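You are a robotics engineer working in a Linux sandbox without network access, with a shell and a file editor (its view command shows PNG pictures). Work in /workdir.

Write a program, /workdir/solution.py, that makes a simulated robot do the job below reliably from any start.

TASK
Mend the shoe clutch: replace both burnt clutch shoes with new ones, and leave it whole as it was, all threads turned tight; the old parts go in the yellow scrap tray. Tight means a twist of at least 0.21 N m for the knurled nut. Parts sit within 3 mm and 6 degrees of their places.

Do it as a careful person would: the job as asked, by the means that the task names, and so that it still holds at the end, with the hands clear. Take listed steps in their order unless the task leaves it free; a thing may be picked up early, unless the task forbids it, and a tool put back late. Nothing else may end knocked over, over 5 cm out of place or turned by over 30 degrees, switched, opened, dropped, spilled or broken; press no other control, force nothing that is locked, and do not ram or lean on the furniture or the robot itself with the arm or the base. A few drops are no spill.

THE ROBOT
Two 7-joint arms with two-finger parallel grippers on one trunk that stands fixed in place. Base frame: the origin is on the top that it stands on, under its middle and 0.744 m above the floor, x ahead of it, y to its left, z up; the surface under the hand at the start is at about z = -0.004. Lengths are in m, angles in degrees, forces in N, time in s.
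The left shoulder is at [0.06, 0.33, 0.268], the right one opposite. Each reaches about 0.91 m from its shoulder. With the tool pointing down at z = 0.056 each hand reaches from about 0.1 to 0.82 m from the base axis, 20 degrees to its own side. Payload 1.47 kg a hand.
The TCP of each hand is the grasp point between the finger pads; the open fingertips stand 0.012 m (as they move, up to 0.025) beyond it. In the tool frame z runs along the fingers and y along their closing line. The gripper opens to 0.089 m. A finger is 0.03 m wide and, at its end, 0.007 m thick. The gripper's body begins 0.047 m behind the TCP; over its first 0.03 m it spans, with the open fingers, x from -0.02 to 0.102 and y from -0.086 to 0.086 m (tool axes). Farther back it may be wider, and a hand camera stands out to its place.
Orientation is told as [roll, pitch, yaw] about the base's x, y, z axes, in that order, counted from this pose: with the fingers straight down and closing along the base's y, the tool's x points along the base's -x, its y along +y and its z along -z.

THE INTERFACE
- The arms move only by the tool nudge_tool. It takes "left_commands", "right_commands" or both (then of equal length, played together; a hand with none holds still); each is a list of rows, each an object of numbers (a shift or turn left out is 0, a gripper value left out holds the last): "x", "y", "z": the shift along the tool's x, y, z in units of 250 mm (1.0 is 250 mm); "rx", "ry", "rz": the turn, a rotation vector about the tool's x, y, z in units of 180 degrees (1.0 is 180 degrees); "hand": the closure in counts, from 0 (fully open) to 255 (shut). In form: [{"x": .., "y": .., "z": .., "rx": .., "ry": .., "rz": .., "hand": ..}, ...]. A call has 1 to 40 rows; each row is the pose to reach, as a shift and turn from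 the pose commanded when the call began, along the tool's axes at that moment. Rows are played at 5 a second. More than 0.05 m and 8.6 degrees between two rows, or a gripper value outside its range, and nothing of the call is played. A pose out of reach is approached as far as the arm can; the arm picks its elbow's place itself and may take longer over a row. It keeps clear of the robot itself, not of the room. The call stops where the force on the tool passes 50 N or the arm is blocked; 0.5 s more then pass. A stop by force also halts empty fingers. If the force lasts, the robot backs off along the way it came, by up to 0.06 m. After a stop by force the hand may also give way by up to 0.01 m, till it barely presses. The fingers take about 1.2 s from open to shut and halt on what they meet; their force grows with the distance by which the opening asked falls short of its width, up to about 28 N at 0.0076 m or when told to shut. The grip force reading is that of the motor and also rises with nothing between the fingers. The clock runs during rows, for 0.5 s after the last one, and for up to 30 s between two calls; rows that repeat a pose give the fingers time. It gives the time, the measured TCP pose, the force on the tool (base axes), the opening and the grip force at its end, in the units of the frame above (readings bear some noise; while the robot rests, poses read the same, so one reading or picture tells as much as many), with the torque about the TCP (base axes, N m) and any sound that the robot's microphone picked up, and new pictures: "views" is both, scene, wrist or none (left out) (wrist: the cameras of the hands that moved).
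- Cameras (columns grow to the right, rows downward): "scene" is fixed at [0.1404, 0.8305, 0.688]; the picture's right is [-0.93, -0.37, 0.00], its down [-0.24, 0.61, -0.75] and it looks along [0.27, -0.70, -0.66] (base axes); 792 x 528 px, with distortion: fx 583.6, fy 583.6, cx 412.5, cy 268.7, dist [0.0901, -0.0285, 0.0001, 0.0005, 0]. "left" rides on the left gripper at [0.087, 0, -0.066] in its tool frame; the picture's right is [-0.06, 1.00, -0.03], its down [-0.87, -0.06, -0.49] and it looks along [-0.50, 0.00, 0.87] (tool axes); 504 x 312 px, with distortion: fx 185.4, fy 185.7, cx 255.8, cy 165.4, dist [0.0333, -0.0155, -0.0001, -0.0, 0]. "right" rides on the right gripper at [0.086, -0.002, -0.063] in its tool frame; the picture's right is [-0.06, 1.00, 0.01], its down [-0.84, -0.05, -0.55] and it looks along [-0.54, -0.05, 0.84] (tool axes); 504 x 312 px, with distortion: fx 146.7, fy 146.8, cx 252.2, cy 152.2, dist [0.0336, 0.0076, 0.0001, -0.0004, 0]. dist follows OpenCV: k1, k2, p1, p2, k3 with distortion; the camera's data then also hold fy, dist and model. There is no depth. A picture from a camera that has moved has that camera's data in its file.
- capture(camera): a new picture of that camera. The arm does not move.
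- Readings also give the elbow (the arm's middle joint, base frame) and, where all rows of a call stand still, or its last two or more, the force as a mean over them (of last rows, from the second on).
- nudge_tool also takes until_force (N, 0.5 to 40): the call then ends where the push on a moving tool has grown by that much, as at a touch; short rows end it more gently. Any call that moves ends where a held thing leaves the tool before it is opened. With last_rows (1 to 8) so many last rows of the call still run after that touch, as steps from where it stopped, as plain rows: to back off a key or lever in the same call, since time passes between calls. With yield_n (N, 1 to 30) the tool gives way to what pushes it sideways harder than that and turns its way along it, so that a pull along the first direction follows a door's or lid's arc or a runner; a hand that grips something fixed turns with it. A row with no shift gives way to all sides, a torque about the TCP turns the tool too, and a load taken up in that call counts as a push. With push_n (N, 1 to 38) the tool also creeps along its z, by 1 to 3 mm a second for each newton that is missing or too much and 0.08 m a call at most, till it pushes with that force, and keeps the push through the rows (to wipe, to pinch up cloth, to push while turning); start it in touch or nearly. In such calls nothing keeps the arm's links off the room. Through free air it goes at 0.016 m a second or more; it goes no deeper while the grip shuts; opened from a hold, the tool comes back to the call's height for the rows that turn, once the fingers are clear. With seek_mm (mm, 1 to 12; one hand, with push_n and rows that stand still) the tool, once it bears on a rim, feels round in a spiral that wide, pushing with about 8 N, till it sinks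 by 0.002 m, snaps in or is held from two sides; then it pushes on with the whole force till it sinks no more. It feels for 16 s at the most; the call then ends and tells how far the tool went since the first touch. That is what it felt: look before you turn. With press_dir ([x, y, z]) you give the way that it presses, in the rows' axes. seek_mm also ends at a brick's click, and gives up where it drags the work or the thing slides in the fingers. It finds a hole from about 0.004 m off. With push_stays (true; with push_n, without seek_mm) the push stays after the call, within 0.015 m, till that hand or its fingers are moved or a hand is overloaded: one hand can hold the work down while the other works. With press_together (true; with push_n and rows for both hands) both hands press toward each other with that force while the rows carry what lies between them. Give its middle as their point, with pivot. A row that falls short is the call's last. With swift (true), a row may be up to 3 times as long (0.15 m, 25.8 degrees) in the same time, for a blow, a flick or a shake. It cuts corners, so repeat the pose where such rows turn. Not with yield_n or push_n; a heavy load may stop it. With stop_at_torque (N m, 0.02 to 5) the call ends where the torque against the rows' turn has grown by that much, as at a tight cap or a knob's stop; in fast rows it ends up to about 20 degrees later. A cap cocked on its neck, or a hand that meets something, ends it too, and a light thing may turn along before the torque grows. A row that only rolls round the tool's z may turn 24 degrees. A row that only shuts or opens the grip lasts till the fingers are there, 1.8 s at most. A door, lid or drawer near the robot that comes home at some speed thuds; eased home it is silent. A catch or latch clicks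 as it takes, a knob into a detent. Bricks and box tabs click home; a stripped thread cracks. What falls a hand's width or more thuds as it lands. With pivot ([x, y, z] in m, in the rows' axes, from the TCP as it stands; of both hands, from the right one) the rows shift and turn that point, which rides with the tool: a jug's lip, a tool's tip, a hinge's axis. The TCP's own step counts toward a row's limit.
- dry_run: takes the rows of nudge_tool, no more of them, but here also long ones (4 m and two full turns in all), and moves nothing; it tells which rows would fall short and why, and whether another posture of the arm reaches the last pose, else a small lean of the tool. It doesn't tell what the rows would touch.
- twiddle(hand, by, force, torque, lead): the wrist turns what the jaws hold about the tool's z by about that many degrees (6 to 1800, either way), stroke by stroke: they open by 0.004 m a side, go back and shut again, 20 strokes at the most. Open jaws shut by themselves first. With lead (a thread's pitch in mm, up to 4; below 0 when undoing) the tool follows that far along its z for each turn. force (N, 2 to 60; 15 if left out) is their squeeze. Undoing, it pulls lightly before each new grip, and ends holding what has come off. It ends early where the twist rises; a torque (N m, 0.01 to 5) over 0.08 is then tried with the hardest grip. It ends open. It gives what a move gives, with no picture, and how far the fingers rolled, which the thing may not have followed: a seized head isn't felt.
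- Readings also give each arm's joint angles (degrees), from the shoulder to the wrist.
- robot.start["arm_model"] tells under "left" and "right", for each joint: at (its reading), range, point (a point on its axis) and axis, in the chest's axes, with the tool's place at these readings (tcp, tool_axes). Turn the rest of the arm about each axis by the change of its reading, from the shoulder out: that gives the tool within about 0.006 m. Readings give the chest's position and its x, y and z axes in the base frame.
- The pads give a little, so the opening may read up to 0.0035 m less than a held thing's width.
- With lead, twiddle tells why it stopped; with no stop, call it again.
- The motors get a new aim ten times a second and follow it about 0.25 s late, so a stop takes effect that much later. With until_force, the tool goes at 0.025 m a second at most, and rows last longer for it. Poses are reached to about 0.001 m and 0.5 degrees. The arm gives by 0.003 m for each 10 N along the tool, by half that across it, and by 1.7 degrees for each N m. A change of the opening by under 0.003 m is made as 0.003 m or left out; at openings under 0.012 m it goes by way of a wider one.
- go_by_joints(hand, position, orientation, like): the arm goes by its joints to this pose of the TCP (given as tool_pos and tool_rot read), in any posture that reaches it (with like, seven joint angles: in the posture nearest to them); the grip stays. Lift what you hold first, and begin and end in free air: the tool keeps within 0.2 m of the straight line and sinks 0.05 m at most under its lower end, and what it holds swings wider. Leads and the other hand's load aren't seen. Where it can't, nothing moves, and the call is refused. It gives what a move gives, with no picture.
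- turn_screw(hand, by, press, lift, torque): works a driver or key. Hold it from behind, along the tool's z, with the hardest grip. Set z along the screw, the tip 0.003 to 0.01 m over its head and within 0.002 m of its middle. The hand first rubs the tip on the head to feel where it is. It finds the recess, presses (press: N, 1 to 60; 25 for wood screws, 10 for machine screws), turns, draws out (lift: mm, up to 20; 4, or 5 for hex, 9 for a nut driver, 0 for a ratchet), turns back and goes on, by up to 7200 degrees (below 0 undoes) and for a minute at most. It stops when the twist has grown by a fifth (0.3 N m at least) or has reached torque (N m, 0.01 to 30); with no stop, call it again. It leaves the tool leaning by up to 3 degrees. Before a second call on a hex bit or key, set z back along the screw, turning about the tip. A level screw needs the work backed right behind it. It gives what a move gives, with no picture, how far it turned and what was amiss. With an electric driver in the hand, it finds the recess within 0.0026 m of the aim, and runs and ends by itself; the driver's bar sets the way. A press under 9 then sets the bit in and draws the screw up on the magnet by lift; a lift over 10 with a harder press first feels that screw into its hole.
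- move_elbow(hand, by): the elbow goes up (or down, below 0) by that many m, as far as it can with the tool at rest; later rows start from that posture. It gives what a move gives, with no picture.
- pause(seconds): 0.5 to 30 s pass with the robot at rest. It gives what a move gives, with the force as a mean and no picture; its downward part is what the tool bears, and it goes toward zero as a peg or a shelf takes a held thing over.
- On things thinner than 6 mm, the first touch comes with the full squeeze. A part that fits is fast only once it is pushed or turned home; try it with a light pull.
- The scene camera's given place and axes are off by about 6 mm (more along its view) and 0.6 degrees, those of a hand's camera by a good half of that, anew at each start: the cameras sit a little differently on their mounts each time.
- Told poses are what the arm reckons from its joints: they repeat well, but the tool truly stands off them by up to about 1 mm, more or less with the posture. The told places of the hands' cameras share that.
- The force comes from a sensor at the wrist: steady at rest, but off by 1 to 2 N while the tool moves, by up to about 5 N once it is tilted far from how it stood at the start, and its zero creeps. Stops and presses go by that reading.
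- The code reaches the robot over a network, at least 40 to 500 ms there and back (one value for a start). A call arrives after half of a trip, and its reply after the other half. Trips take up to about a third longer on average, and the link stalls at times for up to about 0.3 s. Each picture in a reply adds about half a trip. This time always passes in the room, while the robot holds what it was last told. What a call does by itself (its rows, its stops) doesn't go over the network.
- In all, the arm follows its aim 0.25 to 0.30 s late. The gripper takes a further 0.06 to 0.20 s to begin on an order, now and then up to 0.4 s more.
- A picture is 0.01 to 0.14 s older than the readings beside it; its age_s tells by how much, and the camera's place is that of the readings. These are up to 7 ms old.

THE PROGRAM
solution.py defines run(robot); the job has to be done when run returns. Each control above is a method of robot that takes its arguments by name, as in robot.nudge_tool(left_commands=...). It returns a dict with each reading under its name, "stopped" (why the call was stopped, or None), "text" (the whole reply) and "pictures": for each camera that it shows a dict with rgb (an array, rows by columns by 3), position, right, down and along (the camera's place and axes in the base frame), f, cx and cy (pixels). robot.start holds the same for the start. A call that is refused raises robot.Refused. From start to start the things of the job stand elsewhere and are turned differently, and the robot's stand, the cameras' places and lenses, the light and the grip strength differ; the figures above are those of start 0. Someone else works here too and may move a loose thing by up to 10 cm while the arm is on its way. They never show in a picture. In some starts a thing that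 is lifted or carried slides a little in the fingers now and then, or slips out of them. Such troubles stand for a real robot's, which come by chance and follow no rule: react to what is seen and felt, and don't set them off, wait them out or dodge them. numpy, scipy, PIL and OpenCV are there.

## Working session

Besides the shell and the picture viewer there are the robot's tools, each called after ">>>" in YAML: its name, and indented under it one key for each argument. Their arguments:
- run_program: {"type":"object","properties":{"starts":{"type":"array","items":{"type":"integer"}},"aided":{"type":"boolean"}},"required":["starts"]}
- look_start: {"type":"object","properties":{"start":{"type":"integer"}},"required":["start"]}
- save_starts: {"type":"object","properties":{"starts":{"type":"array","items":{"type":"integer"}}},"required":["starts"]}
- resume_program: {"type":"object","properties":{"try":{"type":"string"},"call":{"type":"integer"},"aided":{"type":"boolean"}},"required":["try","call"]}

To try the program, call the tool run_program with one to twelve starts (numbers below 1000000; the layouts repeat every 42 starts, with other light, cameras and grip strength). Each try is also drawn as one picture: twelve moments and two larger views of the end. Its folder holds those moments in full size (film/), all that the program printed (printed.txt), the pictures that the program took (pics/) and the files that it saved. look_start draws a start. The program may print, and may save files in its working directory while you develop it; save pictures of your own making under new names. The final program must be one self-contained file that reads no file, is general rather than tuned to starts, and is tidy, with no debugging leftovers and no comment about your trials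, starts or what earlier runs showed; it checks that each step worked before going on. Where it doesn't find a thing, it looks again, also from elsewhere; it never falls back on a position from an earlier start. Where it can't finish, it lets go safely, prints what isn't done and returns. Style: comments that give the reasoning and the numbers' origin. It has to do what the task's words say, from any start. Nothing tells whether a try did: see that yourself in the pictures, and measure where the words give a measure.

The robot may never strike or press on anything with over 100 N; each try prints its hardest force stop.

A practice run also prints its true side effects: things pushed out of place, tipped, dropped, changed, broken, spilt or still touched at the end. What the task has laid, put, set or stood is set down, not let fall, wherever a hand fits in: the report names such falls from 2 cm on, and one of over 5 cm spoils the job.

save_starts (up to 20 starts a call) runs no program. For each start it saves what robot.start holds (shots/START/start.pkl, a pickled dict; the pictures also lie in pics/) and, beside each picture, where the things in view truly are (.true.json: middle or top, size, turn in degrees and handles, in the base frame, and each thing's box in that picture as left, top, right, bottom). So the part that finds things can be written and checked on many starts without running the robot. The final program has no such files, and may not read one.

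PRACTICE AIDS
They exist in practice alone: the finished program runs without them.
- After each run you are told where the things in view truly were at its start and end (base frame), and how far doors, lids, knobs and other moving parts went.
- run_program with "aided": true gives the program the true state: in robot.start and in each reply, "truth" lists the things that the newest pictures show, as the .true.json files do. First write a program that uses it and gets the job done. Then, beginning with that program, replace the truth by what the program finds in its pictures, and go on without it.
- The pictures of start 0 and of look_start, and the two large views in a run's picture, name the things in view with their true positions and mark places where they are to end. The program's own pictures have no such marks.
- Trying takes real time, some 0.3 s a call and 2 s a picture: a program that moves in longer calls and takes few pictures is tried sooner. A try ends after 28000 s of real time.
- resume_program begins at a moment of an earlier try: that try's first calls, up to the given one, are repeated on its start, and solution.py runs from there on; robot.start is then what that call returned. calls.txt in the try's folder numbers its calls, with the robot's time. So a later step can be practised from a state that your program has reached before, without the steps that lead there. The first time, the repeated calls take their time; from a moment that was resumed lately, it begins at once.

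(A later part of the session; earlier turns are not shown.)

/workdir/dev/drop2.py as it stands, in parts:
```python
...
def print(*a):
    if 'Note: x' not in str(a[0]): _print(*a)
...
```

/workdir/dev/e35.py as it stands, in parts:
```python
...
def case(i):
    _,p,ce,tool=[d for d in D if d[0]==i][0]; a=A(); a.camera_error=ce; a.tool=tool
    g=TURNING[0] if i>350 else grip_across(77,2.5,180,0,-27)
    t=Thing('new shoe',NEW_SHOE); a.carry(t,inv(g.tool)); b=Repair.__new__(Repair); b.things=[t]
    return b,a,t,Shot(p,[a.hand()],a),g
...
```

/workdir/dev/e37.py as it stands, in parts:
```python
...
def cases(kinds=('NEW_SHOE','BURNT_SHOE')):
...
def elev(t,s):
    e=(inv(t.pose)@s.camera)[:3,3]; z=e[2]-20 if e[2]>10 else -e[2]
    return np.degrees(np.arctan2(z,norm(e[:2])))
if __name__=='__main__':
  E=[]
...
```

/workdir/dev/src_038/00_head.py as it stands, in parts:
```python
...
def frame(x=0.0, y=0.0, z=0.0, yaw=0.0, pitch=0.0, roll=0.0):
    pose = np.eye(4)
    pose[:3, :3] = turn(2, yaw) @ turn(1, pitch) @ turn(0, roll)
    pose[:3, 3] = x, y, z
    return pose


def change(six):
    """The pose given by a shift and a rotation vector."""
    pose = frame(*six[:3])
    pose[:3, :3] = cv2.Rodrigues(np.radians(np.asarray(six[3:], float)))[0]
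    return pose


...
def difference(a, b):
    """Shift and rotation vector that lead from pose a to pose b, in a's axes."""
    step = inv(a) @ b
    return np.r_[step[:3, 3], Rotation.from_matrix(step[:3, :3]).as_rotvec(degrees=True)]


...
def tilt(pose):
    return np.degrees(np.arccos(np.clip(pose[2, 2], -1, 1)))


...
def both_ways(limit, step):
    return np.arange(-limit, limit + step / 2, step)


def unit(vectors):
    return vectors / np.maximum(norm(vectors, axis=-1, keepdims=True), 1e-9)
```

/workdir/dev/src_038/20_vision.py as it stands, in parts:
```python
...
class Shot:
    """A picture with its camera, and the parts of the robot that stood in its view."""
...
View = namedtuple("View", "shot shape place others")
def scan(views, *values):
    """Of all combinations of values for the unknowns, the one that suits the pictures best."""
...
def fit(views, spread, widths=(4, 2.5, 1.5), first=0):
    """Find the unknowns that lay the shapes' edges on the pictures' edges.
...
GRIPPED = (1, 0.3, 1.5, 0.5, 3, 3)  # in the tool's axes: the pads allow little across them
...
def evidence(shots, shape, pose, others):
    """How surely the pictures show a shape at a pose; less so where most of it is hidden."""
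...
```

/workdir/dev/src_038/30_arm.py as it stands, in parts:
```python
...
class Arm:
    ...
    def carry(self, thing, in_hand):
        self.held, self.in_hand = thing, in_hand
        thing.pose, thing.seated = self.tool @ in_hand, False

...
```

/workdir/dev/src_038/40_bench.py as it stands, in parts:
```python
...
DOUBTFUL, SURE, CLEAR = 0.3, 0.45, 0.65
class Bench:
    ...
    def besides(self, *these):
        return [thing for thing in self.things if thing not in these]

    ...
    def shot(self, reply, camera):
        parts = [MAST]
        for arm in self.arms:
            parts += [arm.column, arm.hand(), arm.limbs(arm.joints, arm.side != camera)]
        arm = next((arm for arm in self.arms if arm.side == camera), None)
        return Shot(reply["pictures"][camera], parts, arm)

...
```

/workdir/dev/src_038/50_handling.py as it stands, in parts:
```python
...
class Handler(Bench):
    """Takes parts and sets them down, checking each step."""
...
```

```bash
cd /workdir/dev && export OMP_NUM_THREADS=1; cat > e38.py <<'E'
from e37 import *
import time
E0=Shot.edges
def folded(tol):
    def edges(s,shape,pose,others):
        e,share=E0(s,shape,pose,others); eye=(inv(pose)@s.camera)[:3,3]
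        if not len(e): return e,share
        far=norm(e[:,:3]-eye,axis=1); rays=unit(e[:,:3]-eye)
        return e[~((cdist(rays,rays)*far[:,None]<tol)&(far[:,None]>far+4)).any(1)],share
    return edges
C=[c for c in cases() if (elev(c[3],c[4])<28 or sum(map(ord,c[0]))%7==0) and (c[5] or c[0].startswith('038')) and c[0]!='038s1073.318']
def trial(name,f,perts=(0,5,-5,10,-10)):
    A=[];t0=time.process_time()
    for k,b,a,t,s,tr in C:
        nom=a.in_hand; e=elev(t,s); true=tr['tilt'] if tr else None; row=[]
        for p in perts:
            piv=nom@frame(-5,0,12); M=frame(*piv[:3,3]); a.carry(t,M@frame(pitch=p)@inv(M)@nom); f(b,s)
            row.append(abs(tilt(t.pose)-true) if tr else norm(difference(nom,a.in_hand)[3:]))
        a.carry(t,nom); A.append((k,e,row))
    for lo,hi in((-9,15),(15,28),(28,99)):
        X=np.array([r for k,e,r in A if lo<=e<hi]); print(name,(lo,hi),len(X),'mean',X.mean(0),'>3:',(X>3).sum(0),'max',X.max(0).round())
    print('   %.2f s each'%((time.process_time()-t0)/len(C)/len(perts)),[(k,np.round(r).astype(int).tolist()) for k,e,r in A if max(r)>3.5][:10],flush=True)
if __name__=='__main__':
    for tol in map(float,sys.argv[1:]):
        Shot.edges=folded(tol) if tol else E0; trial('tol%s'%tol,Handler.measure_in_hand)
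E
(timeout 550 python3 e38.py 0 1.5 > /tmp/a.txt &  timeout 550 python3 e38.py 2.5 4 > /tmp/b.txt; wait); cat /tmp/a.txt /tmp/b.txt
```

```text
tol0.0 (-9, 15) 37 mean [3.17 3.85 2.21 4.99 0.79] >3: [13 16  8 21  0] max [11. 11. 10. 11.  2.]
tol0.0 (15, 28) 26 mean [1.25 1.57 1.35 1.8  1.56] >3: [0 1 1 2 1] max [ 3.  5.  5. 10. 10.]
tol0.0 (28, 99) 26 mean [1.4  1.53 1.74 1.79 1.97] >3: [1 2 2 5 2] max [3. 4. 7. 4. 9.]
   0.13 s each [('025s12.145', [3, 4, 2, 4, 1]), ('025s17.167', [0, 5, 1, 5, 1]), ('025s9.140', [3, 4, 1, 4, 1]), ('028s19.213', [0, 5, 5, 10, 10]), ('028s4.182', [1, 1, 1, 8, 1]), ('028s4.248', [1, 1, 7, 2, 9]), ('029s31.183', [2, 2, 2, 7, 0]), ('029s33.203', [1, 2, 1, 6, 1]), ('029s37.202', [0, 0, 0, 4, 1]), ('029s4.247', [1, 1, 7, 2, 8])]
tol1.5 (-9, 15) 37 mean [0.95 2.07 0.83 1.94 0.75] >3: [ 1 11  1  7  0] max [3. 5. 4. 8. 2.]
tol1.5 (15, 28) 26 mean [1.26 1.58 1.4  1.82 1.56] >3: [0 2 1 2 1] max [ 3.  5.  5. 10. 10.]
tol1.5 (28, 99) 26 mean [1.42 1.56 1.37 1.82 1.73] >3: [1 3 1 5 4] max [3. 4. 3. 4. 6.]
   0.13 s each [('025s17.167', [0, 0, 1, 5, 1]), ('025s9.140', [3, 4, 3, 4, 1]), ('028s19.213', [0, 5, 5, 10, 10]), ('028s4.248', [1, 1, 0, 2, 6]), ('029s31.183', [2, 2, 2, 8, 0]), ('029s4.247', [1, 1, 0, 2, 5]), ('038s1073.281', [1, 5, 4, 1, 1]), ('038s1073.283', [1, 5, 1, 2, 1]), ('038s1073.285', [1, 5, 1, 1, 1]), ('038s1073.288', [1, 5, 1, 1, 1])]
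tol2.5 (-9, 15) 37 mean [0.99 1.82 0.78 3.01 1.11] >3: [ 0  8  0 17  0] max [3. 5. 3. 7. 3.]
tol2.5 (15, 28) 26 mean [1.27 1.6  1.42 1.93 1.61] >3: [0 2 1 3 1] max [ 3.  5.  5. 10. 10.]
tol2.5 (28, 99) 26 mean [1.42 1.57 1.44 1.84 1.59] >3: [1 3 1 5 3] max [3. 4. 3. 4. 5.]
   0.12 s each [('025s17.167', [1, 1, 1, 5, 1]), ('025s9.140', [3, 4, 3, 4, 1]), ('028s19.213', [0, 5, 5, 10, 10]), ('028s4.248', [1, 1, 1, 2, 5]), ('029s31.183', [2, 2, 2, 7, 0]), ('029s33.201', [1, 3, 0, 4, 2]), ('029s4.247', [1, 1, 0, 2, 4]), ('030s1011.202', [0, 0, 0, 4, 0]), ('032s1025.183', [1, 4, 1, 4, 0]), ('033s1045.200', [0, 0, 1, 4, 1])]
tol4.0 (-9, 15) 37 mean [1.23 2.52 1.49 4.78 2.51] >3: [ 1 15  1 28  8] max [3. 4. 4. 9. 7.]
tol4.0 (15, 28) 26 mean [1.51 1.81 1.56 2.05 1.71] >3: [1 4 1 3 3] max [ 4.  5.  5. 10. 10.]
tol4.0 (28, 99) 26 mean [1.5  1.54 1.47 1.92 1.74] >3: [2 4 1 7 3] max [3. 4. 3. 4. 5.]
   0.11 s each [('025s4.144', [0, 1, 0, 6, 1]), ('025s9.140', [3, 4, 3, 4, 1]), ('028s19.213', [0, 5, 5, 10, 10]), ('028s4.182', [0, 3, 3, 6, 6]), ('028s4.248', [1, 2, 1, 4, 5]), ('029s31.183', [3, 3, 2, 7, 1]), ('029s33.201', [2, 4, 3, 7, 6]), ('029s33.203', [2, 1, 4, 4, 7]), ('029s37.202', [3, 3, 2, 4, 3]), ('029s4.183', [1, 3, 2, 6, 7])]
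```

```bash
cd /workdir/dev && export OMP_NUM_THREADS=1; cat > e39.py <<'E'
from e38 import *
def multi(step,pen,lim=20):
  def f(self, shot):
        arm, thing = shot.arm, shot.arm.held
        def place(values):
            return arm.tool @ change(values[:6]) @ arm.in_hand @ np.diag([1 + values[6]] * 3 + [1])
        others = self.besides(thing)
        views = [View(shot, thing.shape, place, others)]
        shifts, turns = both_ways(4.5, 1.5), both_ways(8, 4) if thing.shape.period > 20 else [0]
        guesses = [scan(views, shifts, [0], shifts, [0], [swing], turns, [0]) for swing in both_ways(lim, step)]
        spread = GRIPPED + (0.3 / thing.shape.radius,)
        fits = [fit(views, spread, (2.5, 1.5, 1.5), guess) for guess in (0, *guesses)]
        score, values = max(((evidence([shot], thing.shape, place(values), others)-pen*norm(values[3:6]), values) for values in fits), key=lambda pair: pair[0])
        if score > SURE: arm.carry(thing, change(values[:6]) @ arm.in_hand)
        return score, values
  return f
for arg in sys.argv[1:]:
    tol,step,pen=map(float,arg.split(',')); Shot.edges=folded(tol) if tol else E0; trial(arg,multi(step,pen),(0,5,-5,10,-10,18))
    b,a,t,s,g=e35.case(318); print('318',multi(step,pen,30)(b,s))
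E
(timeout 570 python3 e39.py 1.5,5,0 1,5,0.002 > /tmp/a.txt &  timeout 570 python3 e39.py 1.5,5,0.002 2,5,0.002 > /tmp/b.txt; wait); cat /tmp/a.txt /tmp/b.txt | cut -c1-420
```

```text
1.5,5,0 (-9, 15) 37 mean [1.73 2.17 1.03 2.58 0.91 3.71] >3: [ 7 12  1 14  0 23] max [ 5.  5.  4.  6.  3. 13.]
1.5,5,0 (15, 28) 26 mean [1.31 1.49 1.46 1.82 1.44 2.41] >3: [1 2 1 2 1 3] max [ 3.  5.  5. 10. 10. 18.]
1.5,5,0 (28, 99) 26 mean [1.53 1.56 1.39 1.64 1.77 2.04] >3: [1 3 1 4 3 6] max [3. 4. 3. 4. 7. 4.]
   0.21 s each [('025s9.140', [3, 4, 3, 4, 3, 4]), ('028s19.171', [3, 3, 3, 3, 2, 4]), ('028s19.213', [0, 5, 5, 10, 10, 18]), ('028s4.182', [1, 1, 0, 2, 1, 5]), ('028s4.248', [1, 1, 0, 2, 7, 4]), ('029s33.201', [2, 3, 1, 3, 0, 6]), ('029s33.203', [1, 2, 0, 1, 0, 4]), ('029s4.183', [1, 1, 0, 2, 1, 6]), ('029s4.247', [1, 1, 0, 2, 5, 4]), ('030s1011.202', [0, 0, 0, 0, 0, 4])]
318 (np.float64(0.39434948220929106), array([ -0.22,   0.11,  -2.16,  -0.02, -18.66,  -2.11,   0.  ]))
1,5,0.002 (-9, 15) 37 mean [1.21 1.93 1.04 3.22 0.9  3.36] >3: [ 3 11  0 16  0 21] max [ 3.  5.  3. 10.  2. 11.]
1,5,0.002 (15, 28) 26 mean [1.29 1.56 1.42 1.79 1.58 2.4 ] >3: [1 2 1 2 1 3] max [ 3.  5.  5. 10. 10. 18.]
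1,5,0.002 (28, 99) 26 mean [1.56 1.57 1.39 1.7  1.94 2.04] >3: [1 3 0 4 3 6] max [3. 4. 3. 4. 8. 4.]
   0.20 s each [('025s9.140', [3, 4, 3, 4, 3, 4]), ('028s19.171', [3, 3, 3, 3, 2, 4]), ('028s19.213', [0, 5, 5, 10, 10, 18]), ('028s4.182', [1, 1, 0, 2, 0, 4]), ('028s4.248', [1, 1, 0, 2, 8, 4]), ('029s27.222', [0, 1, 0, 7, 1, 2]), ('029s33.201', [2, 3, 1, 3, 1, 5]), ('029s4.183', [1, 1, 1, 2, 0, 4]), ('029s4.247', [1, 1, 0, 2, 7, 4]), ('030s1011.202', [0, 0, 0, 0, 0, 4])]
318 (np.float64(0.39287384816279997), array([ 1.43, -0.11,  2.87,  0.07,  3.31, -1.27,  0.  ]))
1.5,5,0.002 (-9, 15) 37 mean [1.7  2.35 0.99 2.75 0.86 3.71] >3: [ 7 13  0 16  0 23] max [ 5.  6.  3.  6.  3. 13.]
1.5,5,0.002 (15, 28) 26 mean [1.29 1.56 1.48 1.82 1.5  2.41] >3: [1 2 1 2 1 3] max [ 3.  5.  5. 10. 10. 18.]
1.5,5,0.002 (28, 99) 26 mean [1.56 1.57 1.46 1.71 1.87 2.04] >3: [1 3 1 4 3 6] max [3. 4. 3. 4. 8. 4.]
   0.21 s each [('025s9.140', [3, 4, 3, 4, 3, 4]), ('028s19.171', [3, 3, 3, 3, 2, 4]), ('028s19.213', [0, 5, 5, 10, 10, 18]), ('028s4.182', [1, 1, 0, 2, 1, 5]), ('028s4.248', [1, 1, 2, 2, 7, 4]), ('029s33.201', [2, 3, 1, 3, 0, 6]), ('029s33.203', [1, 2, 0, 1, 0, 4]), ('029s4.183', [1, 1, 0, 2, 1, 6]), ('029s4.247', [1, 1, 0, 2, 8, 4]), ('030s1011.202', [0, 0, 0, 0, 0, 4])]
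318 (np.float64(0.362551893946502), array([-1.92,  0.12, -1.11, -0.14, -2.69, -4.69, -0.01]))
2,5,0.002 (-9, 15) 37 mean [1.18 2.36 0.82 2.94 0.89 5.18] >3: [ 1 13  0 17  0 22] max [ 4.  5.  3.  7.  2. 16.]
2,5,0.002 (15, 28) 26 mean [1.3  1.53 1.44 1.93 1.6  2.4 ] >3: [0 2 1 2 1 3] max [ 3.  5.  5. 10. 10. 18.]
2,5,0.002 (28, 99) 26 mean [1.58 1.67 1.42 1.72 1.68 2.08] >3: [1 4 1 4 2 6] max [3. 4. 3. 4. 6. 4.]
   0.20 s each [('025s9.140', [3, 4, 3, 4, 3, 4]), ('025s9.158', [3, 3, 3, 3, 3, 4]), ('028s19.171', [3, 3, 3, 3, 2, 4]), ('028s19.213', [0, 5, 5, 10, 10, 18]), ('028s4.182', [1, 3, 0, 2, 0, 8]), ('028s4.248', [1, 1, 2, 2, 5, 4]), ('029s27.222', [0, 3, 1, 5, 1, 2]), ('029s33.201', [2, 3, 0, 4, 1, 7]), ('029s33.203', [1, 2, 0, 0, 1, 6]), ('029s4.183', [1, 3, 0, 2, 1, 8])]
318 (np.float64(0.3582040727994626), array([-1.92,  0.05, -1.11, -0.09, -2.29, -4.7 , -0.01]))
```

```bash
cd /workdir && cat dev/build.sh && dev/build.sh && cmp solution.py dev/final_038.py && wc -l solution.py dev/src/* && cat dev/src/50_handling.py
```

```text
#!/bin/bash
# usage: dev/build.sh [extra files...]   (no extras: the final program)
cd /workdir
python3 - "$@" <<'P'
import sys, glob
parts = sorted(glob.glob('dev/src/*.py')) + sys.argv[1:]
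text = '\n\n\n'.join(open(p).read().strip('\n') for p in parts) + '\n'
open('solution.py', 'w').write(text)
compile(text, 'solution.py', 'exec')
print(len(text.split('\n')), 'lines')
P
2159 lines
  2158 solution.py
   130 dev/src/00_head.py
   252 dev/src/10_shapes.py
   287 dev/src/20_vision.py
   351 dev/src/30_arm.py
   455 dev/src/40_bench.py
   411 dev/src/50_handling.py
   264 dev/src/60_job.py
  4308 total
# ----------------------------------------------------------------------------- handling

# A way to hold a part: the tool's pose in the part's frame, the width between the pads, the
# opening on the way to it, and what it costs against the best grip.
Grip = namedtuple("Grip", "tool width opening cost")
# An arm with a grip on a part at some pose, and its postures over that pose and at it.
Hold = namedtuple("Hold", "cost arm grip pose postures")


def followed_by(pick, put):
    """A hold with the next one's postures added, so that the other arm makes room just once."""
    return pick._replace(postures=np.vstack([pick.postures, put.postures]))


def grip_across(width, tips, yaw, x=0.0, lean=0, cost=0, along=0):
    """The grip whose fingertips stand so high over the part's foot; leaning, their corners.

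    along moves it round a shoe's ring by that angle.
    """
    tips += 15 * abs(np.sin(np.radians(lean)))
    tool = frame(SHOE_MIDDLE + x, 0, tips, yaw, lean) @ frame(z=fingertips(width)) @ DOWN
    return Grip(frame(-SHOE_MIDDLE, yaw=along) @ tool, width, min(width + 12, 86), cost)


def when_lying(lie, grips):
    """The grips that take a part lying that way from the same sides as these take a flat one."""
    return [grip._replace(tool=inv(lie) @ grip.tool) for grip in grips]


def boss_grips(shape, leans):
    """Nut, drum and plate are held round their bosses; by the pads' corners if the hand leans."""
    width, tips = {NUT: (30, 2.3), DRUM: (32, 35.9), PLATE: (34, 5.2)}[shape]
    grips = [grip_across(width, tips, 0, -lean / 3.5, lean, 2 * abs(lean)) for lean in leans]
    return [grip for yaw in range(0, 360, 15) for grip in when_lying(frame(yaw=-yaw), grips)]


GRIPS = {shape: boss_grips(shape, [0]) for shape in (NUT, DRUM, PLATE)}
# On the hub a shoe can only be held by the outer corners of its ends, with the fingers a little
# outward so that they miss its neighbours; a lean keeps the wrist off a shoulder close by.
GRIPS[NEW_SHOE] = GRIPS[BURNT_SHOE] = [
    grip_across(77, tips, yaw, x, lean * side, cost) for yaw, side in ((0, 1), (180, -1))
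    for tips, x, lean, cost in ((4, 2.5, 0, 0), (3, 2.5, 7, 30), (4, 4, -7, 40),
                                (2.5, 1, 16, 80), (2.5, 0, 27, 130), (2.5, -2.5, 38, 200))]
# The camera lets the hand lean by 27 degrees one way; with 63 the other way, that turns a shoe
# from upside down onto its back.
TURNING = when_lying(UPSIDE_DOWN, [grip_across(77, 2, 0, -3, -27)])


def side_grips(lie):
    """A shoe on its side is held by its ends, or by its faces high enough to topple it."""
    return when_lying(lie, [grip_across(width, tips, yaw + half, 0, lean, abs(lean) + 8 * tips)
                            for lean in (0, 12, -12, 24, -24, 36, -36)
                            for width, tips, yaw in ((77, 4, 0), (20, 18, 90))
                            for half in (0, 180)])


def topplings(shape):
    """Stood on an edge of its foot, a shoe topples onto that foot from 62 degrees down."""
    rims = shape.edges[:, 0].min(), shape.edges[:, 0].max()
    return [frame(x, pitch=50 * np.sign(x)) @ frame(-x) for x in rims]


def fetching_grips(shape):
    """All grips that will do to fetch a part out of a tight spot, however it lies.

    They take a shoe by its ends, across its ring or by its faces: leaning, or so shallow that
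    the tips stay over the clutch's base.
    """
    if shape not in SHOES:
        return boss_grips(shape, both_ways(36, 12))
    ring = 33 if shape is NEW_SHOE else 30
    places = [(77, 0, -2, 0), (77, 0, -11, 0)]
    places += [(ring, 90, ring / 2 - 14, along) for along in both_ways(24, 12)]
    slants = [(3, lean) for lean in both_ways(36, 9)] + [(13, lean) for lean in both_ways(8, 8)]
    flat = list(GRIPS[shape])
    for (width, yaw, x, along), half, (tips, lean) in itertools.product(places, (0, 180), slants):
        cost = 8 * tips + abs(along) + abs(lean) * (2 if width > ring else 12)  # the ring may swing
        grip = grip_across(width, tips, yaw + half, x, lean, cost, along)
        flat.append(grip._replace(opening=width + 6))
    upside_down = when_lying(UPSIDE_DOWN, flat) + TURNING
    return flat + upside_down + side_grips(ON_ENDS) + side_grips(ON_BACK)


TOUCH = 5        # a push that is surely one: the force reading is off by up to 2 N on the move
ON_EDGE = 1 / 3  # mm that a shoe's middle rises for each degree that it leans on its edge


class Handler(Bench):
    """Takes parts and sets them down, checking each step."""

    def __init__(self, robot):
        super().__init__(robot)
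        self.failed = []      # the holds that have not worked in the present move
        self.cramped = False  # whether the present move has to make do with worse spots

    def at_clutch(self, pose):
        return apart(pose, self.base.pose) < 60

    def in_tray(self, thing):
        x, y, z = (inv(self.tray.pose) @ thing.pose)[:3, 3]
        return abs(x) < 63 and abs(y) < 48 and z < TRAY_RIM

    def over(self, pose, grip):
        """The pose from which a part is lowered: clear of the shaft, or of a parked drum.

        The way down runs in the plane of the pads, which leans if the part does.
        """
        height = self.level + (SHAFT_TOP + 16 if self.at_clutch(pose) else 62)
        across = (pose @ grip.tool)[:3, 1]
        return frame(*([0, 0, 1] - across[2] * across) * max(height - pose[2, 3], 21)) @ pose

    # Planning

    def hold(self, arm, grip, thing, pose):
        """How an arm can bring a thing to a pose or take it from there, or None."""
        tools = [self.over(pose, grip) @ grip.tool, pose @ grip.tool]
        failures = sum(old.arm is arm and alike(old.pose @ old.grip.tool, tools[1], 50, 60)
                       for old in self.failed)
        if norm(pose[:3, 3] - arm.shoulder) > 900 or tilt(tools[1]) < 110 or failures > 1:
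            return None
        load = None if pose is thing.pose else (thing.shape, inv(grip.tool))
        cost = grip.cost + 6 * abs(wrap(tilt(pose), 90)) + 200 * failures
        choice = self.room(arm, grip.opening, load, [thing]).choose([(cost, tools)], arm.joints)
        return choice and Hold(choice.cost, arm, grip, pose, choice.postures)

    def holds(self, thing, poses, ways, enough=48):
        """Holds of a thing at the first of these poses in these ways (arm, grip), best first."""
        holds = (self.hold(arm, grip, thing, pose) for pose in poses for arm, grip in ways)
        return sorted(itertools.islice(filter(None, holds), enough), key=lambda hold: hold.cost)

    def ways(self, grips):
        return list(itertools.product(self.arms, grips))

    def free_spots(self, thing, lie=FLAT):
        """Poses on the bare bench that leave room for the fingers round each shoe.

        The bench is crowded, so snug spots come first: they keep the wide ones for other parts.
        Within 260 mm of the clutch even the drum stays inside the bench's edge; along the bench,
        340 mm reach right up to the neighbouring job.
        """
        length, leeway = (340, 0.5) if self.cramped else (260, 1)
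        grid = np.array([(x, y, 0) for x in both_ways(length, 20) for y in both_ways(260, 20)])
        spots, air = apply(frame(*self.base.pose[:3, 3], heading(self.wall.pose)), grid), np.inf
        for other in [*self.besides(thing), MAST, *(arm.column for arm in self.arms)]:
            margin = leeway * (32 if other.shape in SHOES or other is self.clutter else 12)
            for z in (5, 50, 110):
                air = np.minimum(air, other.distance(spots + [0, 0, z]) - margin)
        air -= max(thing.shape.radius, 40)  # the open fingers need that much round the nut
        for old in self.failed:
            air[norm(spots - old.pose[:3, 3], axis=1) < 45] = 0
        order = np.argsort(air + 0.1 * norm(grid, axis=1))
        return [frame(*spots[i], yaw + 20 * (i % 3)) @ lie for i in order if air[i] > 0
                for yaw in range(0, 360, 60)]

    def plan(self, thing, targets):
        """The hold by which to take a thing so that the same hand can bring it to a target."""
        best, least = None, np.inf
        picks = self.holds(thing, [thing.pose], self.ways(GRIPS[thing.shape]))
        for count, pick in enumerate(picks):
            if pick.cost >= least or (best and count * len(targets) > 200):
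                break
            puts = self.holds(thing, targets, [(pick.arm, pick.grip)])
            if puts and pick.cost + puts[0].cost < least:
                best, least = followed_by(pick, puts[0]), pick.cost + puts[0].cost
        return best

    def plan_relay(self, thing, targets):
        """For a thing that no hand can bring all the way: a hold, and the spots to leave it at.

        From those spots it can be taken to a target or, if it lies wrongly, be turned onward.
        """
        shape = thing.shape
        puts = self.holds(thing, targets, self.ways(GRIPS[shape]))
        stages = [(FLAT, [(put.arm, put.grip) for put in puts[:2]])]
        if shape in SHOES and tilt(thing.pose) > 45:
            stages[:0] = [(lie, self.ways(when_lying(lie, GRIPS[shape][:1])))
                          for lie in topplings(shape)]
            stages += [(lie, self.ways(side_grips(lie)[:1])) for lie in (ON_BACK, ON_ENDS)]
            stages += [(UPSIDE_DOWN, self.ways(TURNING))]

        def spots(lie, onward):
            holds = self.holds(thing, self.free_spots(thing, lie), onward, 500)
            return [hold.pose for hold in holds]

        def stays_over_bench(grip, lie):
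            balls = hand_balls(grip.opening)
            return (apply(lie @ grip.tool, balls[:, :3])[:, 2] > balls[:, 3]).all()

        grips = GRIPS[shape] if thing.seated else fetching_grips(shape)
        picks = self.holds(thing, [thing.pose], self.ways(grips), None)
        for lie, onward in stages:
            usable = [pick for pick in picks if stays_over_bench(pick.grip, lie)]
            handy = usable and spots(lie, onward)
            for pick in usable:
                for put in self.holds(thing, handy, [(pick.arm, pick.grip)]):
                    return followed_by(pick, put), functools.partial(spots, lie, onward)
        return None, None

    # Taking

    def move(self, thing, targets, waiting=()):
        """Bring a thing to one of the poses that targets() lists, trying again where need be."""
        for _ in range(16):
            pick, goal = self.plan(thing, targets()), targets
            if not pick:
                pick, goal = self.plan_relay(thing, targets())
            if not pick:
                self.cramped = not self.cramped
                if not self.cramped:  # not even the worse spots would do
                    self.make_room(thing, waiting)
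            elif self.reach(pick, thing) and self.deliver(pick, thing, goal) and goal is targets:
                self.failed, self.sought, self.cramped = [], [], False
                return
        raise Trouble(f"the {thing.name} could not be moved")

    def make_room(self, thing, waiting):
        """Move the nearest part away from a thing, unless that part is waiting for room itself."""
        parts = [part for part in self.loose(thing, self.tray, *waiting) if not self.in_tray(part)]
        part = min(parts, key=lambda part: apart(part.pose, thing.pose), default=None)
        if not part or apart(part.pose, thing.pose) > 150:
            raise Trouble(f"no hand has room to move the {thing.name}")
        self.move(part, lambda: [spot for spot in self.free_spots(part)
                                 if apart(spot, thing.pose) > 160], [*waiting, thing])

    def deliver(self, hold, thing, targets):
        """Take a gripped thing to a target, or else set it aside; tells whether it got there."""
        arm = hold.arm
        try:
            if self.lift(hold, thing) and self.put(hold, targets):
                return True
            if arm.held:
                self.put(hold, lambda: self.free_spots(thing), anyhow=True)
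        except Slip as slip:
            print(f"Note: {slip}; looking for it.")
            arm.jaws(hold.grip.opening)
            arm.rise(self.level + 190, 2 * TOUCH)  # clear even of a drum on top of the shaft
            if thing is self.nut and apart(thing.pose, self.base.pose) < 6:
                # On the shaft it shows against the drum's boss only from as near as for a grip.
                thing.pose = raised(self.base.pose, NUT_SEAT + THREAD)
            else:
                thing.pose = frame(*thing.pose[:2, 3], self.level, heading(thing.pose))
                self.recover(thing)
        if arm.held:
            raise Trouble(f"there is no place for the {thing.name}")
        return False

    def recover(self, thing):
        thing.seated = False
        if not self.find_again(thing):
            raise Trouble(f"the {thing.name} is not to be seen")

    def reach(self, hold, thing):
        """Look at a thing from just over it and shut the jaws on it; tells whether they hold it."""
        arm, grip = hold.arm, hold.grip
        if abs(arm.gap - grip.opening) > 3:
            arm.jaws(grip.opening)
        if not self.travel(arm, hold.postures):
            self.failed.append(hold)
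            return False
        shot = self.look(arm)
        if thing.seated:
            self.realign([shot])
        elif not self.track([shot], thing) and thing not in self.sought:
            self.recover(thing)
            return False
        if self.take_stock(shot, thing) or not alike(hold.pose, thing.pose, 6, 8):
            return False
        arm.glide(self.over(thing.pose, grip) @ grip.tool)
        arm.tare()
        top = arm.aim
        if not arm.feel(thing.pose @ grip.tool, TOUCH, slow=6) and self.shut(hold):
            thing.pose = frame(*arm.give_way()) @ thing.pose
            return True
        self.failed.append(hold)
        arm.jaws(grip.opening)
        arm.feel(top, 2 * TOUCH)
        if not thing.seated:
            self.recover(thing)
        return False

    @staticmethod
    def shut(hold):
        """Shut the jaws; tells whether they met the grip's width, less what the pads give.

        From 8 mm under the width they press with full force. A shoe's slanted ends get less, or
        the jaws would shoot it out if it slipped.
        """
        arm, width = hold.arm, hold.grip.width
        arm.jaws(width - (5 if width > 70 else 10))
        return abs(arm.gap - width) < 3.5

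    def lift(self, hold, thing):
        """Draw a gripped thing straight up; what sits tight gets a firmer pull, step by step."""
        arm = hold.arm
        arm.carry(thing, inv(hold.grip.tool))
        top = self.over(thing.pose, hold.grip) @ hold.grip.tool
        for force in (12, 20, 32):
            if not arm.feel(top, force):
                return True
        self.let_go(hold)
        return False

    def let_go(self, hold):
        """Open the jaws and rise till they are clear."""
        arm, grip = hold.arm, hold.grip
        arm.held = None
        arm.jaws(grip.opening)
        arm.feel(self.over(arm.tool @ inv(grip.tool), grip) @ grip.tool, 2 * TOUCH)

    # Setting down

    def measure_in_hand(self, shot):
        """See how the held thing sits in the fingers now: it may have sunk, swung or turned."""
        arm, thing = shot.arm, shot.arm.held

        def place(values):
            return arm.tool @ change(values[:6]) @ arm.in_hand @ np.diag([1 + values[6]] * 3 + [1])

        others = self.besides(thing)
        views = [View(shot, thing.shape, place, others)]
        shifts, turns = both_ways(4.5, 1.5), both_ways(8, 4) if thing.shape.period > 20 else [0]
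        first = scan(views, shifts, [0], shifts, [0], both_ways(12, 3), turns, [0])
        # Edges seem up to 0.3 mm off; with the size as an unknown, that does not pass as depth.
        spread = GRIPPED + (0.3 / thing.shape.radius,)
        fits = [fit(views, spread, (2.5, 1.5, 1.5), guess) for guess in (0, first)]
        score, values = max(((evidence([shot], thing.shape, place(values), others), values)
                             for values in fits), key=lambda pair: pair[0])
        if score > SURE:
            arm.carry(thing, change(values[:6]) @ arm.in_hand)

    def bring(self, hold, targets):
        """Carry the held thing till it hangs true over a target; tells that hold, or None."""
        arm, thing = hold.arm, hold.arm.held
        for _ in range(8):
            puts = self.holds(thing, targets(), [(arm, hold.grip)])
            if not puts:
                break
            if not self.travel(arm, puts[0].postures):
                self.failed.append(puts[0])
                continue
            target = puts[0].pose
            on_base = inv(self.base.pose) @ target
            for _ in range(3):
                shot = self.look(arm)
                self.measure_in_hand(shot)
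                if self.at_clutch(target):
                    self.realign([shot])
                    target = self.base.pose @ on_base
                elif self.take_stock(shot):
                    break
                settled = alike(thing.pose, self.over(target, hold.grip), 2, 2)
                arm.glide(self.over(target, hold.grip) @ inv(arm.in_hand))
                if settled:
                    return puts[0]._replace(pose=target)
        return None

    def lower(self, arm, target):
        """Lower the held thing till it bears; tells whether that is at the target's height.

        On the clutch it meets the pins or the shaft in its last 30 mm, and where it is caught
        on one of them it stands at least 4 mm too high.
        """
        def down_by(depth):
            return raised(arm.aim, arm.tool[2, 3] - arm.aim[2, 3] - depth)

        def sinks_home():
            arm.feel(down_by(arm.held.pose[2, 3] - target[2, 3] + 4), TOUCH, slow=34)
            return arm.held.pose[2, 3] - target[2, 3] < 2.7

        if not self.at_clutch(target):
            arm.feel(raised(target, -4) @ inv(arm.in_hand), TOUCH, slow=10)
            return arm.held.pose[2, 3] - target[2, 3] < 5
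        arm.tare()
        height = np.inf
        for _ in range(5):
            if sinks_home():
                return True
            if height - arm.tool[2, 3] > 1.5:  # a new rim: under a push its chamfer shows the way
                height = arm.tool[2, 3]
                arm.glide(down_by(3))
                arm.give_way()
            else:
                arm.seek()
        return sinks_home()

    def put(self, hold, targets, anyhow=False):
        """Set the held thing down on a target; tells whether it is then seen to lie there.

        With anyhow it is let go at the last try wherever it bears: it may hang askew.
        """
        arm, thing = hold.arm, hold.arm.held
        for last in (False, False, anyhow):
            put = self.bring(hold, targets)
            if not put:
                break
            target, top, seat = put.pose, arm.aim, self.at_clutch(put.pose)
            if self.lower(arm, target) or last:
                self.let_go(hold)
                # From a small lean it settles on the spot; from a greater one it topples or stays.
                lean = tilt(target)
                thing.pose = target if lean > 20 else raised(levelled(target), -ON_EDGE * lean)
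                if 20 < lean < 70 or not self.track([self.look(arm)], thing, seat):
                    self.recover(thing)
                thing.seated = seat and alike(thing.pose, target, 2.5, 4)
                return thing.seated if seat else apart(thing.pose, target) < 12
            arm.rise(top[2, 3], 4 * TOUCH)
            if not seat:  # something may have been moved there
                self.failed.append(put)
                for shot in self.look_round(target, 260):
                    self.take_stock(shot)
        return False
```

```bash
cd /workdir && cat dev/src/20_vision.py
```

```text
# ------------------------------------------------------------------------------- vision

def told_camera(picture):
    """The camera's pose as its picture tells it: x to the right, y down, z along the view."""
    pose = frame(*np.asarray(picture["position"]) * 1000)
    axes = np.array([picture["right"], picture["down"], picture["along"]]).T
    pose[:3, :3] = Rotation.from_matrix(axes).as_matrix()
    return pose


def sample(image, pixels, how=cv2.INTER_LINEAR):
    """The image's values at a two-dimensional array of pixel places; 0 outside."""
    return cv2.remap(image, pixels.astype(np.float32), None, how)


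def edge_field(image, floor):
    """Each pixel's edge as (cos, sin) of twice its normal's angle, 0 where the image is flat.

    Twice the angle makes light-to-dark and dark-to-light alike, and all steps well over the
    floor count alike, so a match depends on neither the light nor the background.
    """
    dx, dy = cv2.Scharr(image, -1, 1, 0) / 32, cv2.Scharr(image, -1, 0, 1) / 32
    xx, yy, xy = (dx * dx).sum(2), (dy * dy).sum(2), (dx * dy).sum(2)
    return np.dstack([xx - yy, 2 * xy]) / (xx + yy + np.float32(floor ** 2))[..., None]


def doubled(normals):
    x, y = normals[..., 0], normals[..., 1]
    return np.stack([x * x - y * y, 2 * x * y], -1)


class Shot:
    """A picture with its camera, and the parts of the robot that stood in its view."""

    def __init__(self, picture, robot_parts, arm=None):
        self.data, self.told, self.robot_parts = picture, told_camera(picture), robot_parts
        self.arm, self.hand = arm, arm and arm.hand()
        self.image = cv2.GaussianBlur(np.asarray(picture["rgb"], np.float32), (0, 0), 0.6)
        # Most of a picture is flat, so its lower slopes tell its grain.
        slopes = norm(cv2.Scharr(self.image, -1, 1, 0) / 32, axis=2)
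        self.grain = max(0.8, float(np.percentile(slopes[self.image.max(2) < 250], 40)))
        self.mask = np.ones(self.image.shape[:2], np.float32)  # 0 where edges do not count

    @property
    def camera(self):
        return self.told @ self.arm.camera_error if self.arm else self.told

    def field(self):
        return edge_field(self.image, 2.5 * self.grain)

    def blind_to(self, things):
        """The same picture without the parts among these things, lest one pass for another."""
        blind, known = copy.copy(self), np.zeros_like(self.field)
        for thing in (thing for thing in things if thing.shape in PARTS):
            pixels, normals = self.trace(self.edges(thing.shape, thing.pose, things)[0], thing.pose)
            for (u, v), direction in zip(pixels, doubled(normals)):
                cv2.circle(known, (round(u), round(v)), 2, direction.tolist(), cv2.FILLED)
        blind.mask = np.float32((unit(self.field) * known).sum(2) < 0.3)  # crossing edges stay
        blind.field = self.field * blind.mask[..., None]
        return blind

    def project(self, points):
        """Pixel places of points; those far out of view land far outside the picture."""
        x, y, z = np.moveaxis(apply(inv(self.camera), points), -1, 0)
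        z = np.maximum(z, np.hypot(x, y) / 2.4 + 1e-6)  # the lens model holds no farther out
        x, y = x / z, y / z
        k1, k2, p1, p2, k3 = self.data.get("dist", np.zeros(5))
        r = x * x + y * y
        limit = np.minimum(r, 1.6 * (self.image.shape[1] / 2 / self.data["f"]) ** 2)
        gain = 1 + limit * (k1 + limit * (k2 + limit * k3))
        u = x * gain + 2 * p1 * x * y + p2 * (r + 2 * x * x)
        v = y * gain + 2 * p2 * x * y + p1 * (r + 2 * y * y)
        fx, fy = self.data["f"], self.data.get("fy", self.data["f"])
        return np.stack([fx * u + self.data["cx"], fy * v + self.data["cy"]], -1)

    def sees(self, points, things, but=None):
        """Which points are in the picture and hidden by neither the things nor the robot."""
        pixels = self.project(points)
        seen = ((pixels > 3) & (pixels < np.array(self.image.shape[1::-1]) - 4)).all(1)
        for thing in [*things, *(part for part in self.robot_parts if part.shape is not but)]:
            if seen.any():
                seen[seen] = ~thing.shape.hides(thing.pose, points[seen], self.camera[:3, 3])
        return seen

    def edges(self, shape, pose, others):
        """The edges of a shape that show, and their share of those that face the camera."""
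        eye = (inv(pose) @ self.camera)[:3, 3]
        edges = np.vstack([shape.edges] + [rod.flanks(eye) for rod in shape.rods])
        end_on = np.abs((unit(eye - edges[:, :3]) * edges[:, 3:]).sum(1)) > 0.93
        edges = edges[~end_on & ~shape.hides(np.eye(4), edges[:, :3], eye)]
        seen = self.sees(apply(pose, edges[:, :3]), others, but=shape)
        return edges[seen], seen.sum() / max(len(seen), 1)

    def trace(self, edges, pose):
        """Pixel places and normals of edges, at one pose or at a stack of poses."""
        pixels = self.project(apply(pose, edges[:, :3]))
        along = unit(self.project(apply(pose, edges[:, :3] + 0.1 * edges[:, 3:])) - pixels)
        return pixels, np.stack([along[..., 1], -along[..., 0]], -1)

    def agreement(self, edges, poses, blur=0.0):
        """How well edges lie on the picture's at each pose: near 0 by chance, at most 1."""
        if len(edges) < 8:
            return np.zeros(len(poses))
        field = cv2.GaussianBlur(self.field, (0, 0), blur) if blur else self.field
        pixels, normals = self.trace(edges, np.asarray(poses))
        return (sample(field, pixels) * doubled(normals)).sum(2).mean(1)

    def match(self, edges, pose, width):
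        """For each edge point the picture's edge nearby: its place, its normal and a weight."""
        pixels, normals = self.trace(edges, pose)
        offsets = np.arange(-width - 1, width + 1.01, 0.25)
        across = pixels[:, None] + offsets[:, None] * normals[:, None]
        along = (normals[:, ::-1] * [-1, 1])[:, None]
        profile = sum(sample(self.image, across + a * along, cv2.INTER_CUBIC)
                      for a in (-0.8, 0, 0.8)) / 3
        slope, offsets = norm(profile[:, 4:] - profile[:, :-4], axis=2), offsets[3:-3]
        before, here, after = slope[:, :-2], slope[:, 1:-1], slope[:, 2:]
        peaks = np.where((here >= before) & (here > after), here, 0)
        best = (np.sqrt(peaks) * np.exp(-0.5 * (offsets / width) ** 2)).argmax(1)
        at = np.arange(len(best)), best
        bend = np.minimum(before[at] - 2 * here[at] + after[at], -1e-6)
        offset = offsets[best] + np.clip(0.125 * (before[at] - after[at]) / bend, -0.2, 0.2)
        weight = np.sqrt(np.clip((peaks[at] / self.grain - 1.8) / 8, 0, 1))
        return pixels + offset[:, None] * normals, normals, weight

    def colour(self, points, things=()):
        """The middle colour of those points that show, as logarithms, or None."""
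        points = points[self.sees(points, things)]
        if len(points) < 3:
            return None
        return np.log(np.median(sample(self.image, self.project(points)[None])[0], axis=0) + 4)


# A shape as one picture shows it: place gives its pose from some unknowns; others may hide it.
View = namedtuple("View", "shot shape place others")


def scan(views, *values):
    """Of all combinations of values for the unknowns, the one that suits the pictures best."""
    guesses = np.array(list(itertools.product(*values)), float)
    score = np.zeros(len(guesses))
    for shot, shape, place, others in views:
        edges, share = shot.edges(shape, place(np.zeros(len(values))), others)
        score += share * shot.agreement(edges, [place(guess) for guess in guesses], blur=1.2)
    return guesses[score.argmax()] * score.any()


def sweep(shots, shape, pose, others, shifts, lifts, yaws):
    """The pose on a grid round a rough guess that suits the pictures best."""
    views = [View(shot, shape, lambda values: pose @ frame(*values), others) for shot in shots]
    return pose @ frame(*scan(views, shifts, shifts, lifts, yaws))


def fit(views, spread, widths=(4, 2.5, 1.5), first=0):
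    """Find the unknowns that lay the shapes' edges on the pictures' edges.

    spread tells how far each unknown may lie from 0. The search for edges begins at the first
    guess and narrows through the widths (pixels), and stray edges count less and less.
    """
    spread = np.asarray(spread, float)
    unknowns = first + np.zeros(len(spread))
    for width in widths:
        matches = []
        for shot, shape, place, others in views:
            edges, _ = shot.edges(shape, place(unknowns), others)
            if len(edges):
                matches.append((shot, place, edges[:, :3],
                                *shot.match(edges, place(unknowns), width)))
        if not matches:
            break

        def misses(values):
            return np.concatenate([
                weight * ((shot.project(apply(place(values), points)) - found) * normals).sum(1)
                for shot, place, points, found, normals, weight in matches])

        miss = misses(unknowns)
        slopes = np.stack([(misses(unknowns + 0.01 * one) - miss) / 0.01
                           for one in np.eye(len(spread))], 1)
        step = np.zeros(len(spread))
        for scale in width * np.array([1, 0.6, 0.4, 0.3, 0.25, 0.25]):
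            trust = 1 / (1 + ((miss + slopes @ step) / scale) ** 2)
            step = np.linalg.solve(slopes.T @ (slopes * trust[:, None]) + np.diag(spread ** -2),
                                   -slopes.T @ (trust * miss) - unknowns / spread ** 2)
        unknowns = unknowns + step
    return unknowns


# How far a first guess may be off: shifts and turns.
LYING = (6, 6, 0.3, 0.02, 0.02, 8)
ROCKING = (6, 6, 0.3, 8, 8, 8)
LEVEL = (6, 6, 6, 0.02, 0.02, 8)
LEANING = (6, 6, 8, 14, 14, 8)
GRIPPED = (1, 0.3, 1.5, 0.5, 3, 3)  # in the tool's axes: the pads allow little across them
BOLTED = (1.5, 1.5, 0.3, 0.02, 0.02, 0.7)
CAMERA_SPREAD = (3.5, 3.5, 4, 0.35, 0.35, 0.35)


def refine(shots, shape, pose, others, spread=LYING, widths=(4, 2.5, 1.5)):
    """The pose near a first guess at which a shape fits the pictures best."""
    place = functools.partial(nudged, pose)
    return place(fit([View(shot, shape, place, others) for shot in shots], spread, widths))


def tumble(shots, shape, pose, others):
    """The same for a shape that leans any way: from a rough pose, random guesses close in."""
    middle, scatter = np.zeros(6), np.diag(LEANING) ** 2
    for blur in (3, 2.5, 2, 1.5, 1.2, 1):
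        guesses, score = CHANCE.multivariate_normal(middle, scatter, 400), 0
        for shot in shots:
            edges, share = shot.edges(shape, nudged(pose, middle), others)
            score = score + share * shot.agreement(edges[::2], nudged(pose, guesses), blur)
        best = guesses[np.argsort(-score)[:25]]
        middle, scatter = best.mean(0), 1.3 * np.cov(best.T)
    return nudged(pose, middle)


def evidence(shots, shape, pose, others):
    """How surely the pictures show a shape at a pose; less so where most of it is hidden."""
    score = seen = 0
    for shot in shots:
        edges, share = shot.edges(shape, pose, others)
        score, seen = score + share ** 2 * shot.agreement(edges, [pose])[0], seen + share ** 2
    return score / max(seen, 0.45 * np.sqrt(len(shots)))


def search(shots, shape, pose, others, reach, cell, count):
    """The likeliest poses of a shape that is shifted by up to reach from a pose, and turned.

    Each picture is redrawn as a map at the heights of the shape's upper level edges. There
    those edges have their true form wherever the shape lies, so one correlation for each yaw
    tries all places.
    """
    centre = pose[:3, 3]
    xs, ys = (middle + np.arange(-reach - shape.radius, reach + shape.radius, cell)
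              for middle in centre[:2])
    grid = np.stack([*np.meshgrid(xs, ys), np.full((len(ys), len(xs)), centre[2])], -1)
    upper = np.hstack([part @ pose[:3, :3].T for part in np.hsplit(shape.edges, 2)])
    upper = upper[(upper[:, 2] > upper[:, 2].min(initial=0) + 2) & (np.abs(upper[:, 5]) < 0.7)]
    # Each direction counts alike, or any long seam would pass for a long thing.
    upper[:, 3:] /= np.sqrt(((upper[:, 3:] @ upper[:, 3:].T) ** 4).sum(1, keepdims=True))
    layers = []
    for storey in np.unique(upper[:, 2] // 7):
        edges = upper[upper[:, 2] // 7 == storey]
        level = edges[:, 2].mean()
        field, views = np.zeros(grid.shape[:2] + (2,), np.float32), np.float32(1)
        coarse = grid[2::5, 2::5] + [0, 0, level]
        for shot in shots:
            pixels = shot.project(grid + [0, 0, level])
            shown = shot.sees(coarse.reshape(-1, 3), others).reshape(coarse.shape[:2])
            inside = cv2.resize(np.float32(shown), grid.shape[1::-1])
            inside *= sample(np.ones_like(shot.mask), pixels)
            scale = norm(np.gradient(pixels, axis=0), axis=2)[inside > 0]  # pixels to a cell
            if scale.size:
                scale = float(np.median(scale))
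                image = sample(cv2.GaussianBlur(shot.image, (0, 0), 0.4 * scale), pixels)
                inside = cv2.erode(inside, np.ones((5, 5)))[..., None]
                counts = inside * sample(shot.mask, pixels)[..., None]
                field += edge_field(image, 3 * shot.grain * scale) * counts
                views = views + inside
        layers.append((cv2.GaussianBlur(field / np.sqrt(views), (0, 0), 0.8), edges))
    half = int(norm(upper[:, :2], axis=1).max() / cell) + 2
    best, best_yaw = np.full(grid.shape[:2], -np.inf, np.float32), np.zeros(grid.shape[:2])
    for yaw in np.arange(0, shape.period, np.degrees(1.5 * cell / shape.radius)):
        score = 0
        for field, edges in layers:
            cells = np.round(edges[:, :3] @ turn(2, yaw).T / cell).astype(int) + half
            pattern = np.zeros((2 * half + 1, 2 * half + 1, 2), np.float32)
            np.add.at(pattern, (cells[:, 1], cells[:, 0]),
                      doubled(edges[:, 3:] @ turn(2, yaw + 90).T))
            score = score + sum(
                cv2.filter2D(field[..., i], -1, pattern[..., i], borderType=cv2.BORDER_CONSTANT)
                for i in (0, 1))
        best_yaw[score > best] = yaw
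        best = np.maximum(best, score)
    rows, columns = np.nonzero(best >= cv2.dilate(best, np.ones((7, 7))))
    order = np.argsort(-best[rows, columns])[:count]
    return [nudged(pose, [*grid[r, c] - centre, 0, 0, best_yaw[r, c]])
            for r, c in zip(rows[order], columns[order])]


def rank(shots, shape, guesses, others, **how):
    """The guesses refined, as (evidence, pose), the surest first."""
    poses = [refine(shots, shape, guess, others, **how) for guess in guesses]
    return sorted(((evidence(shots, shape, pose, others), pose) for pose in poses),
                  key=lambda pair: -pair[0])
```

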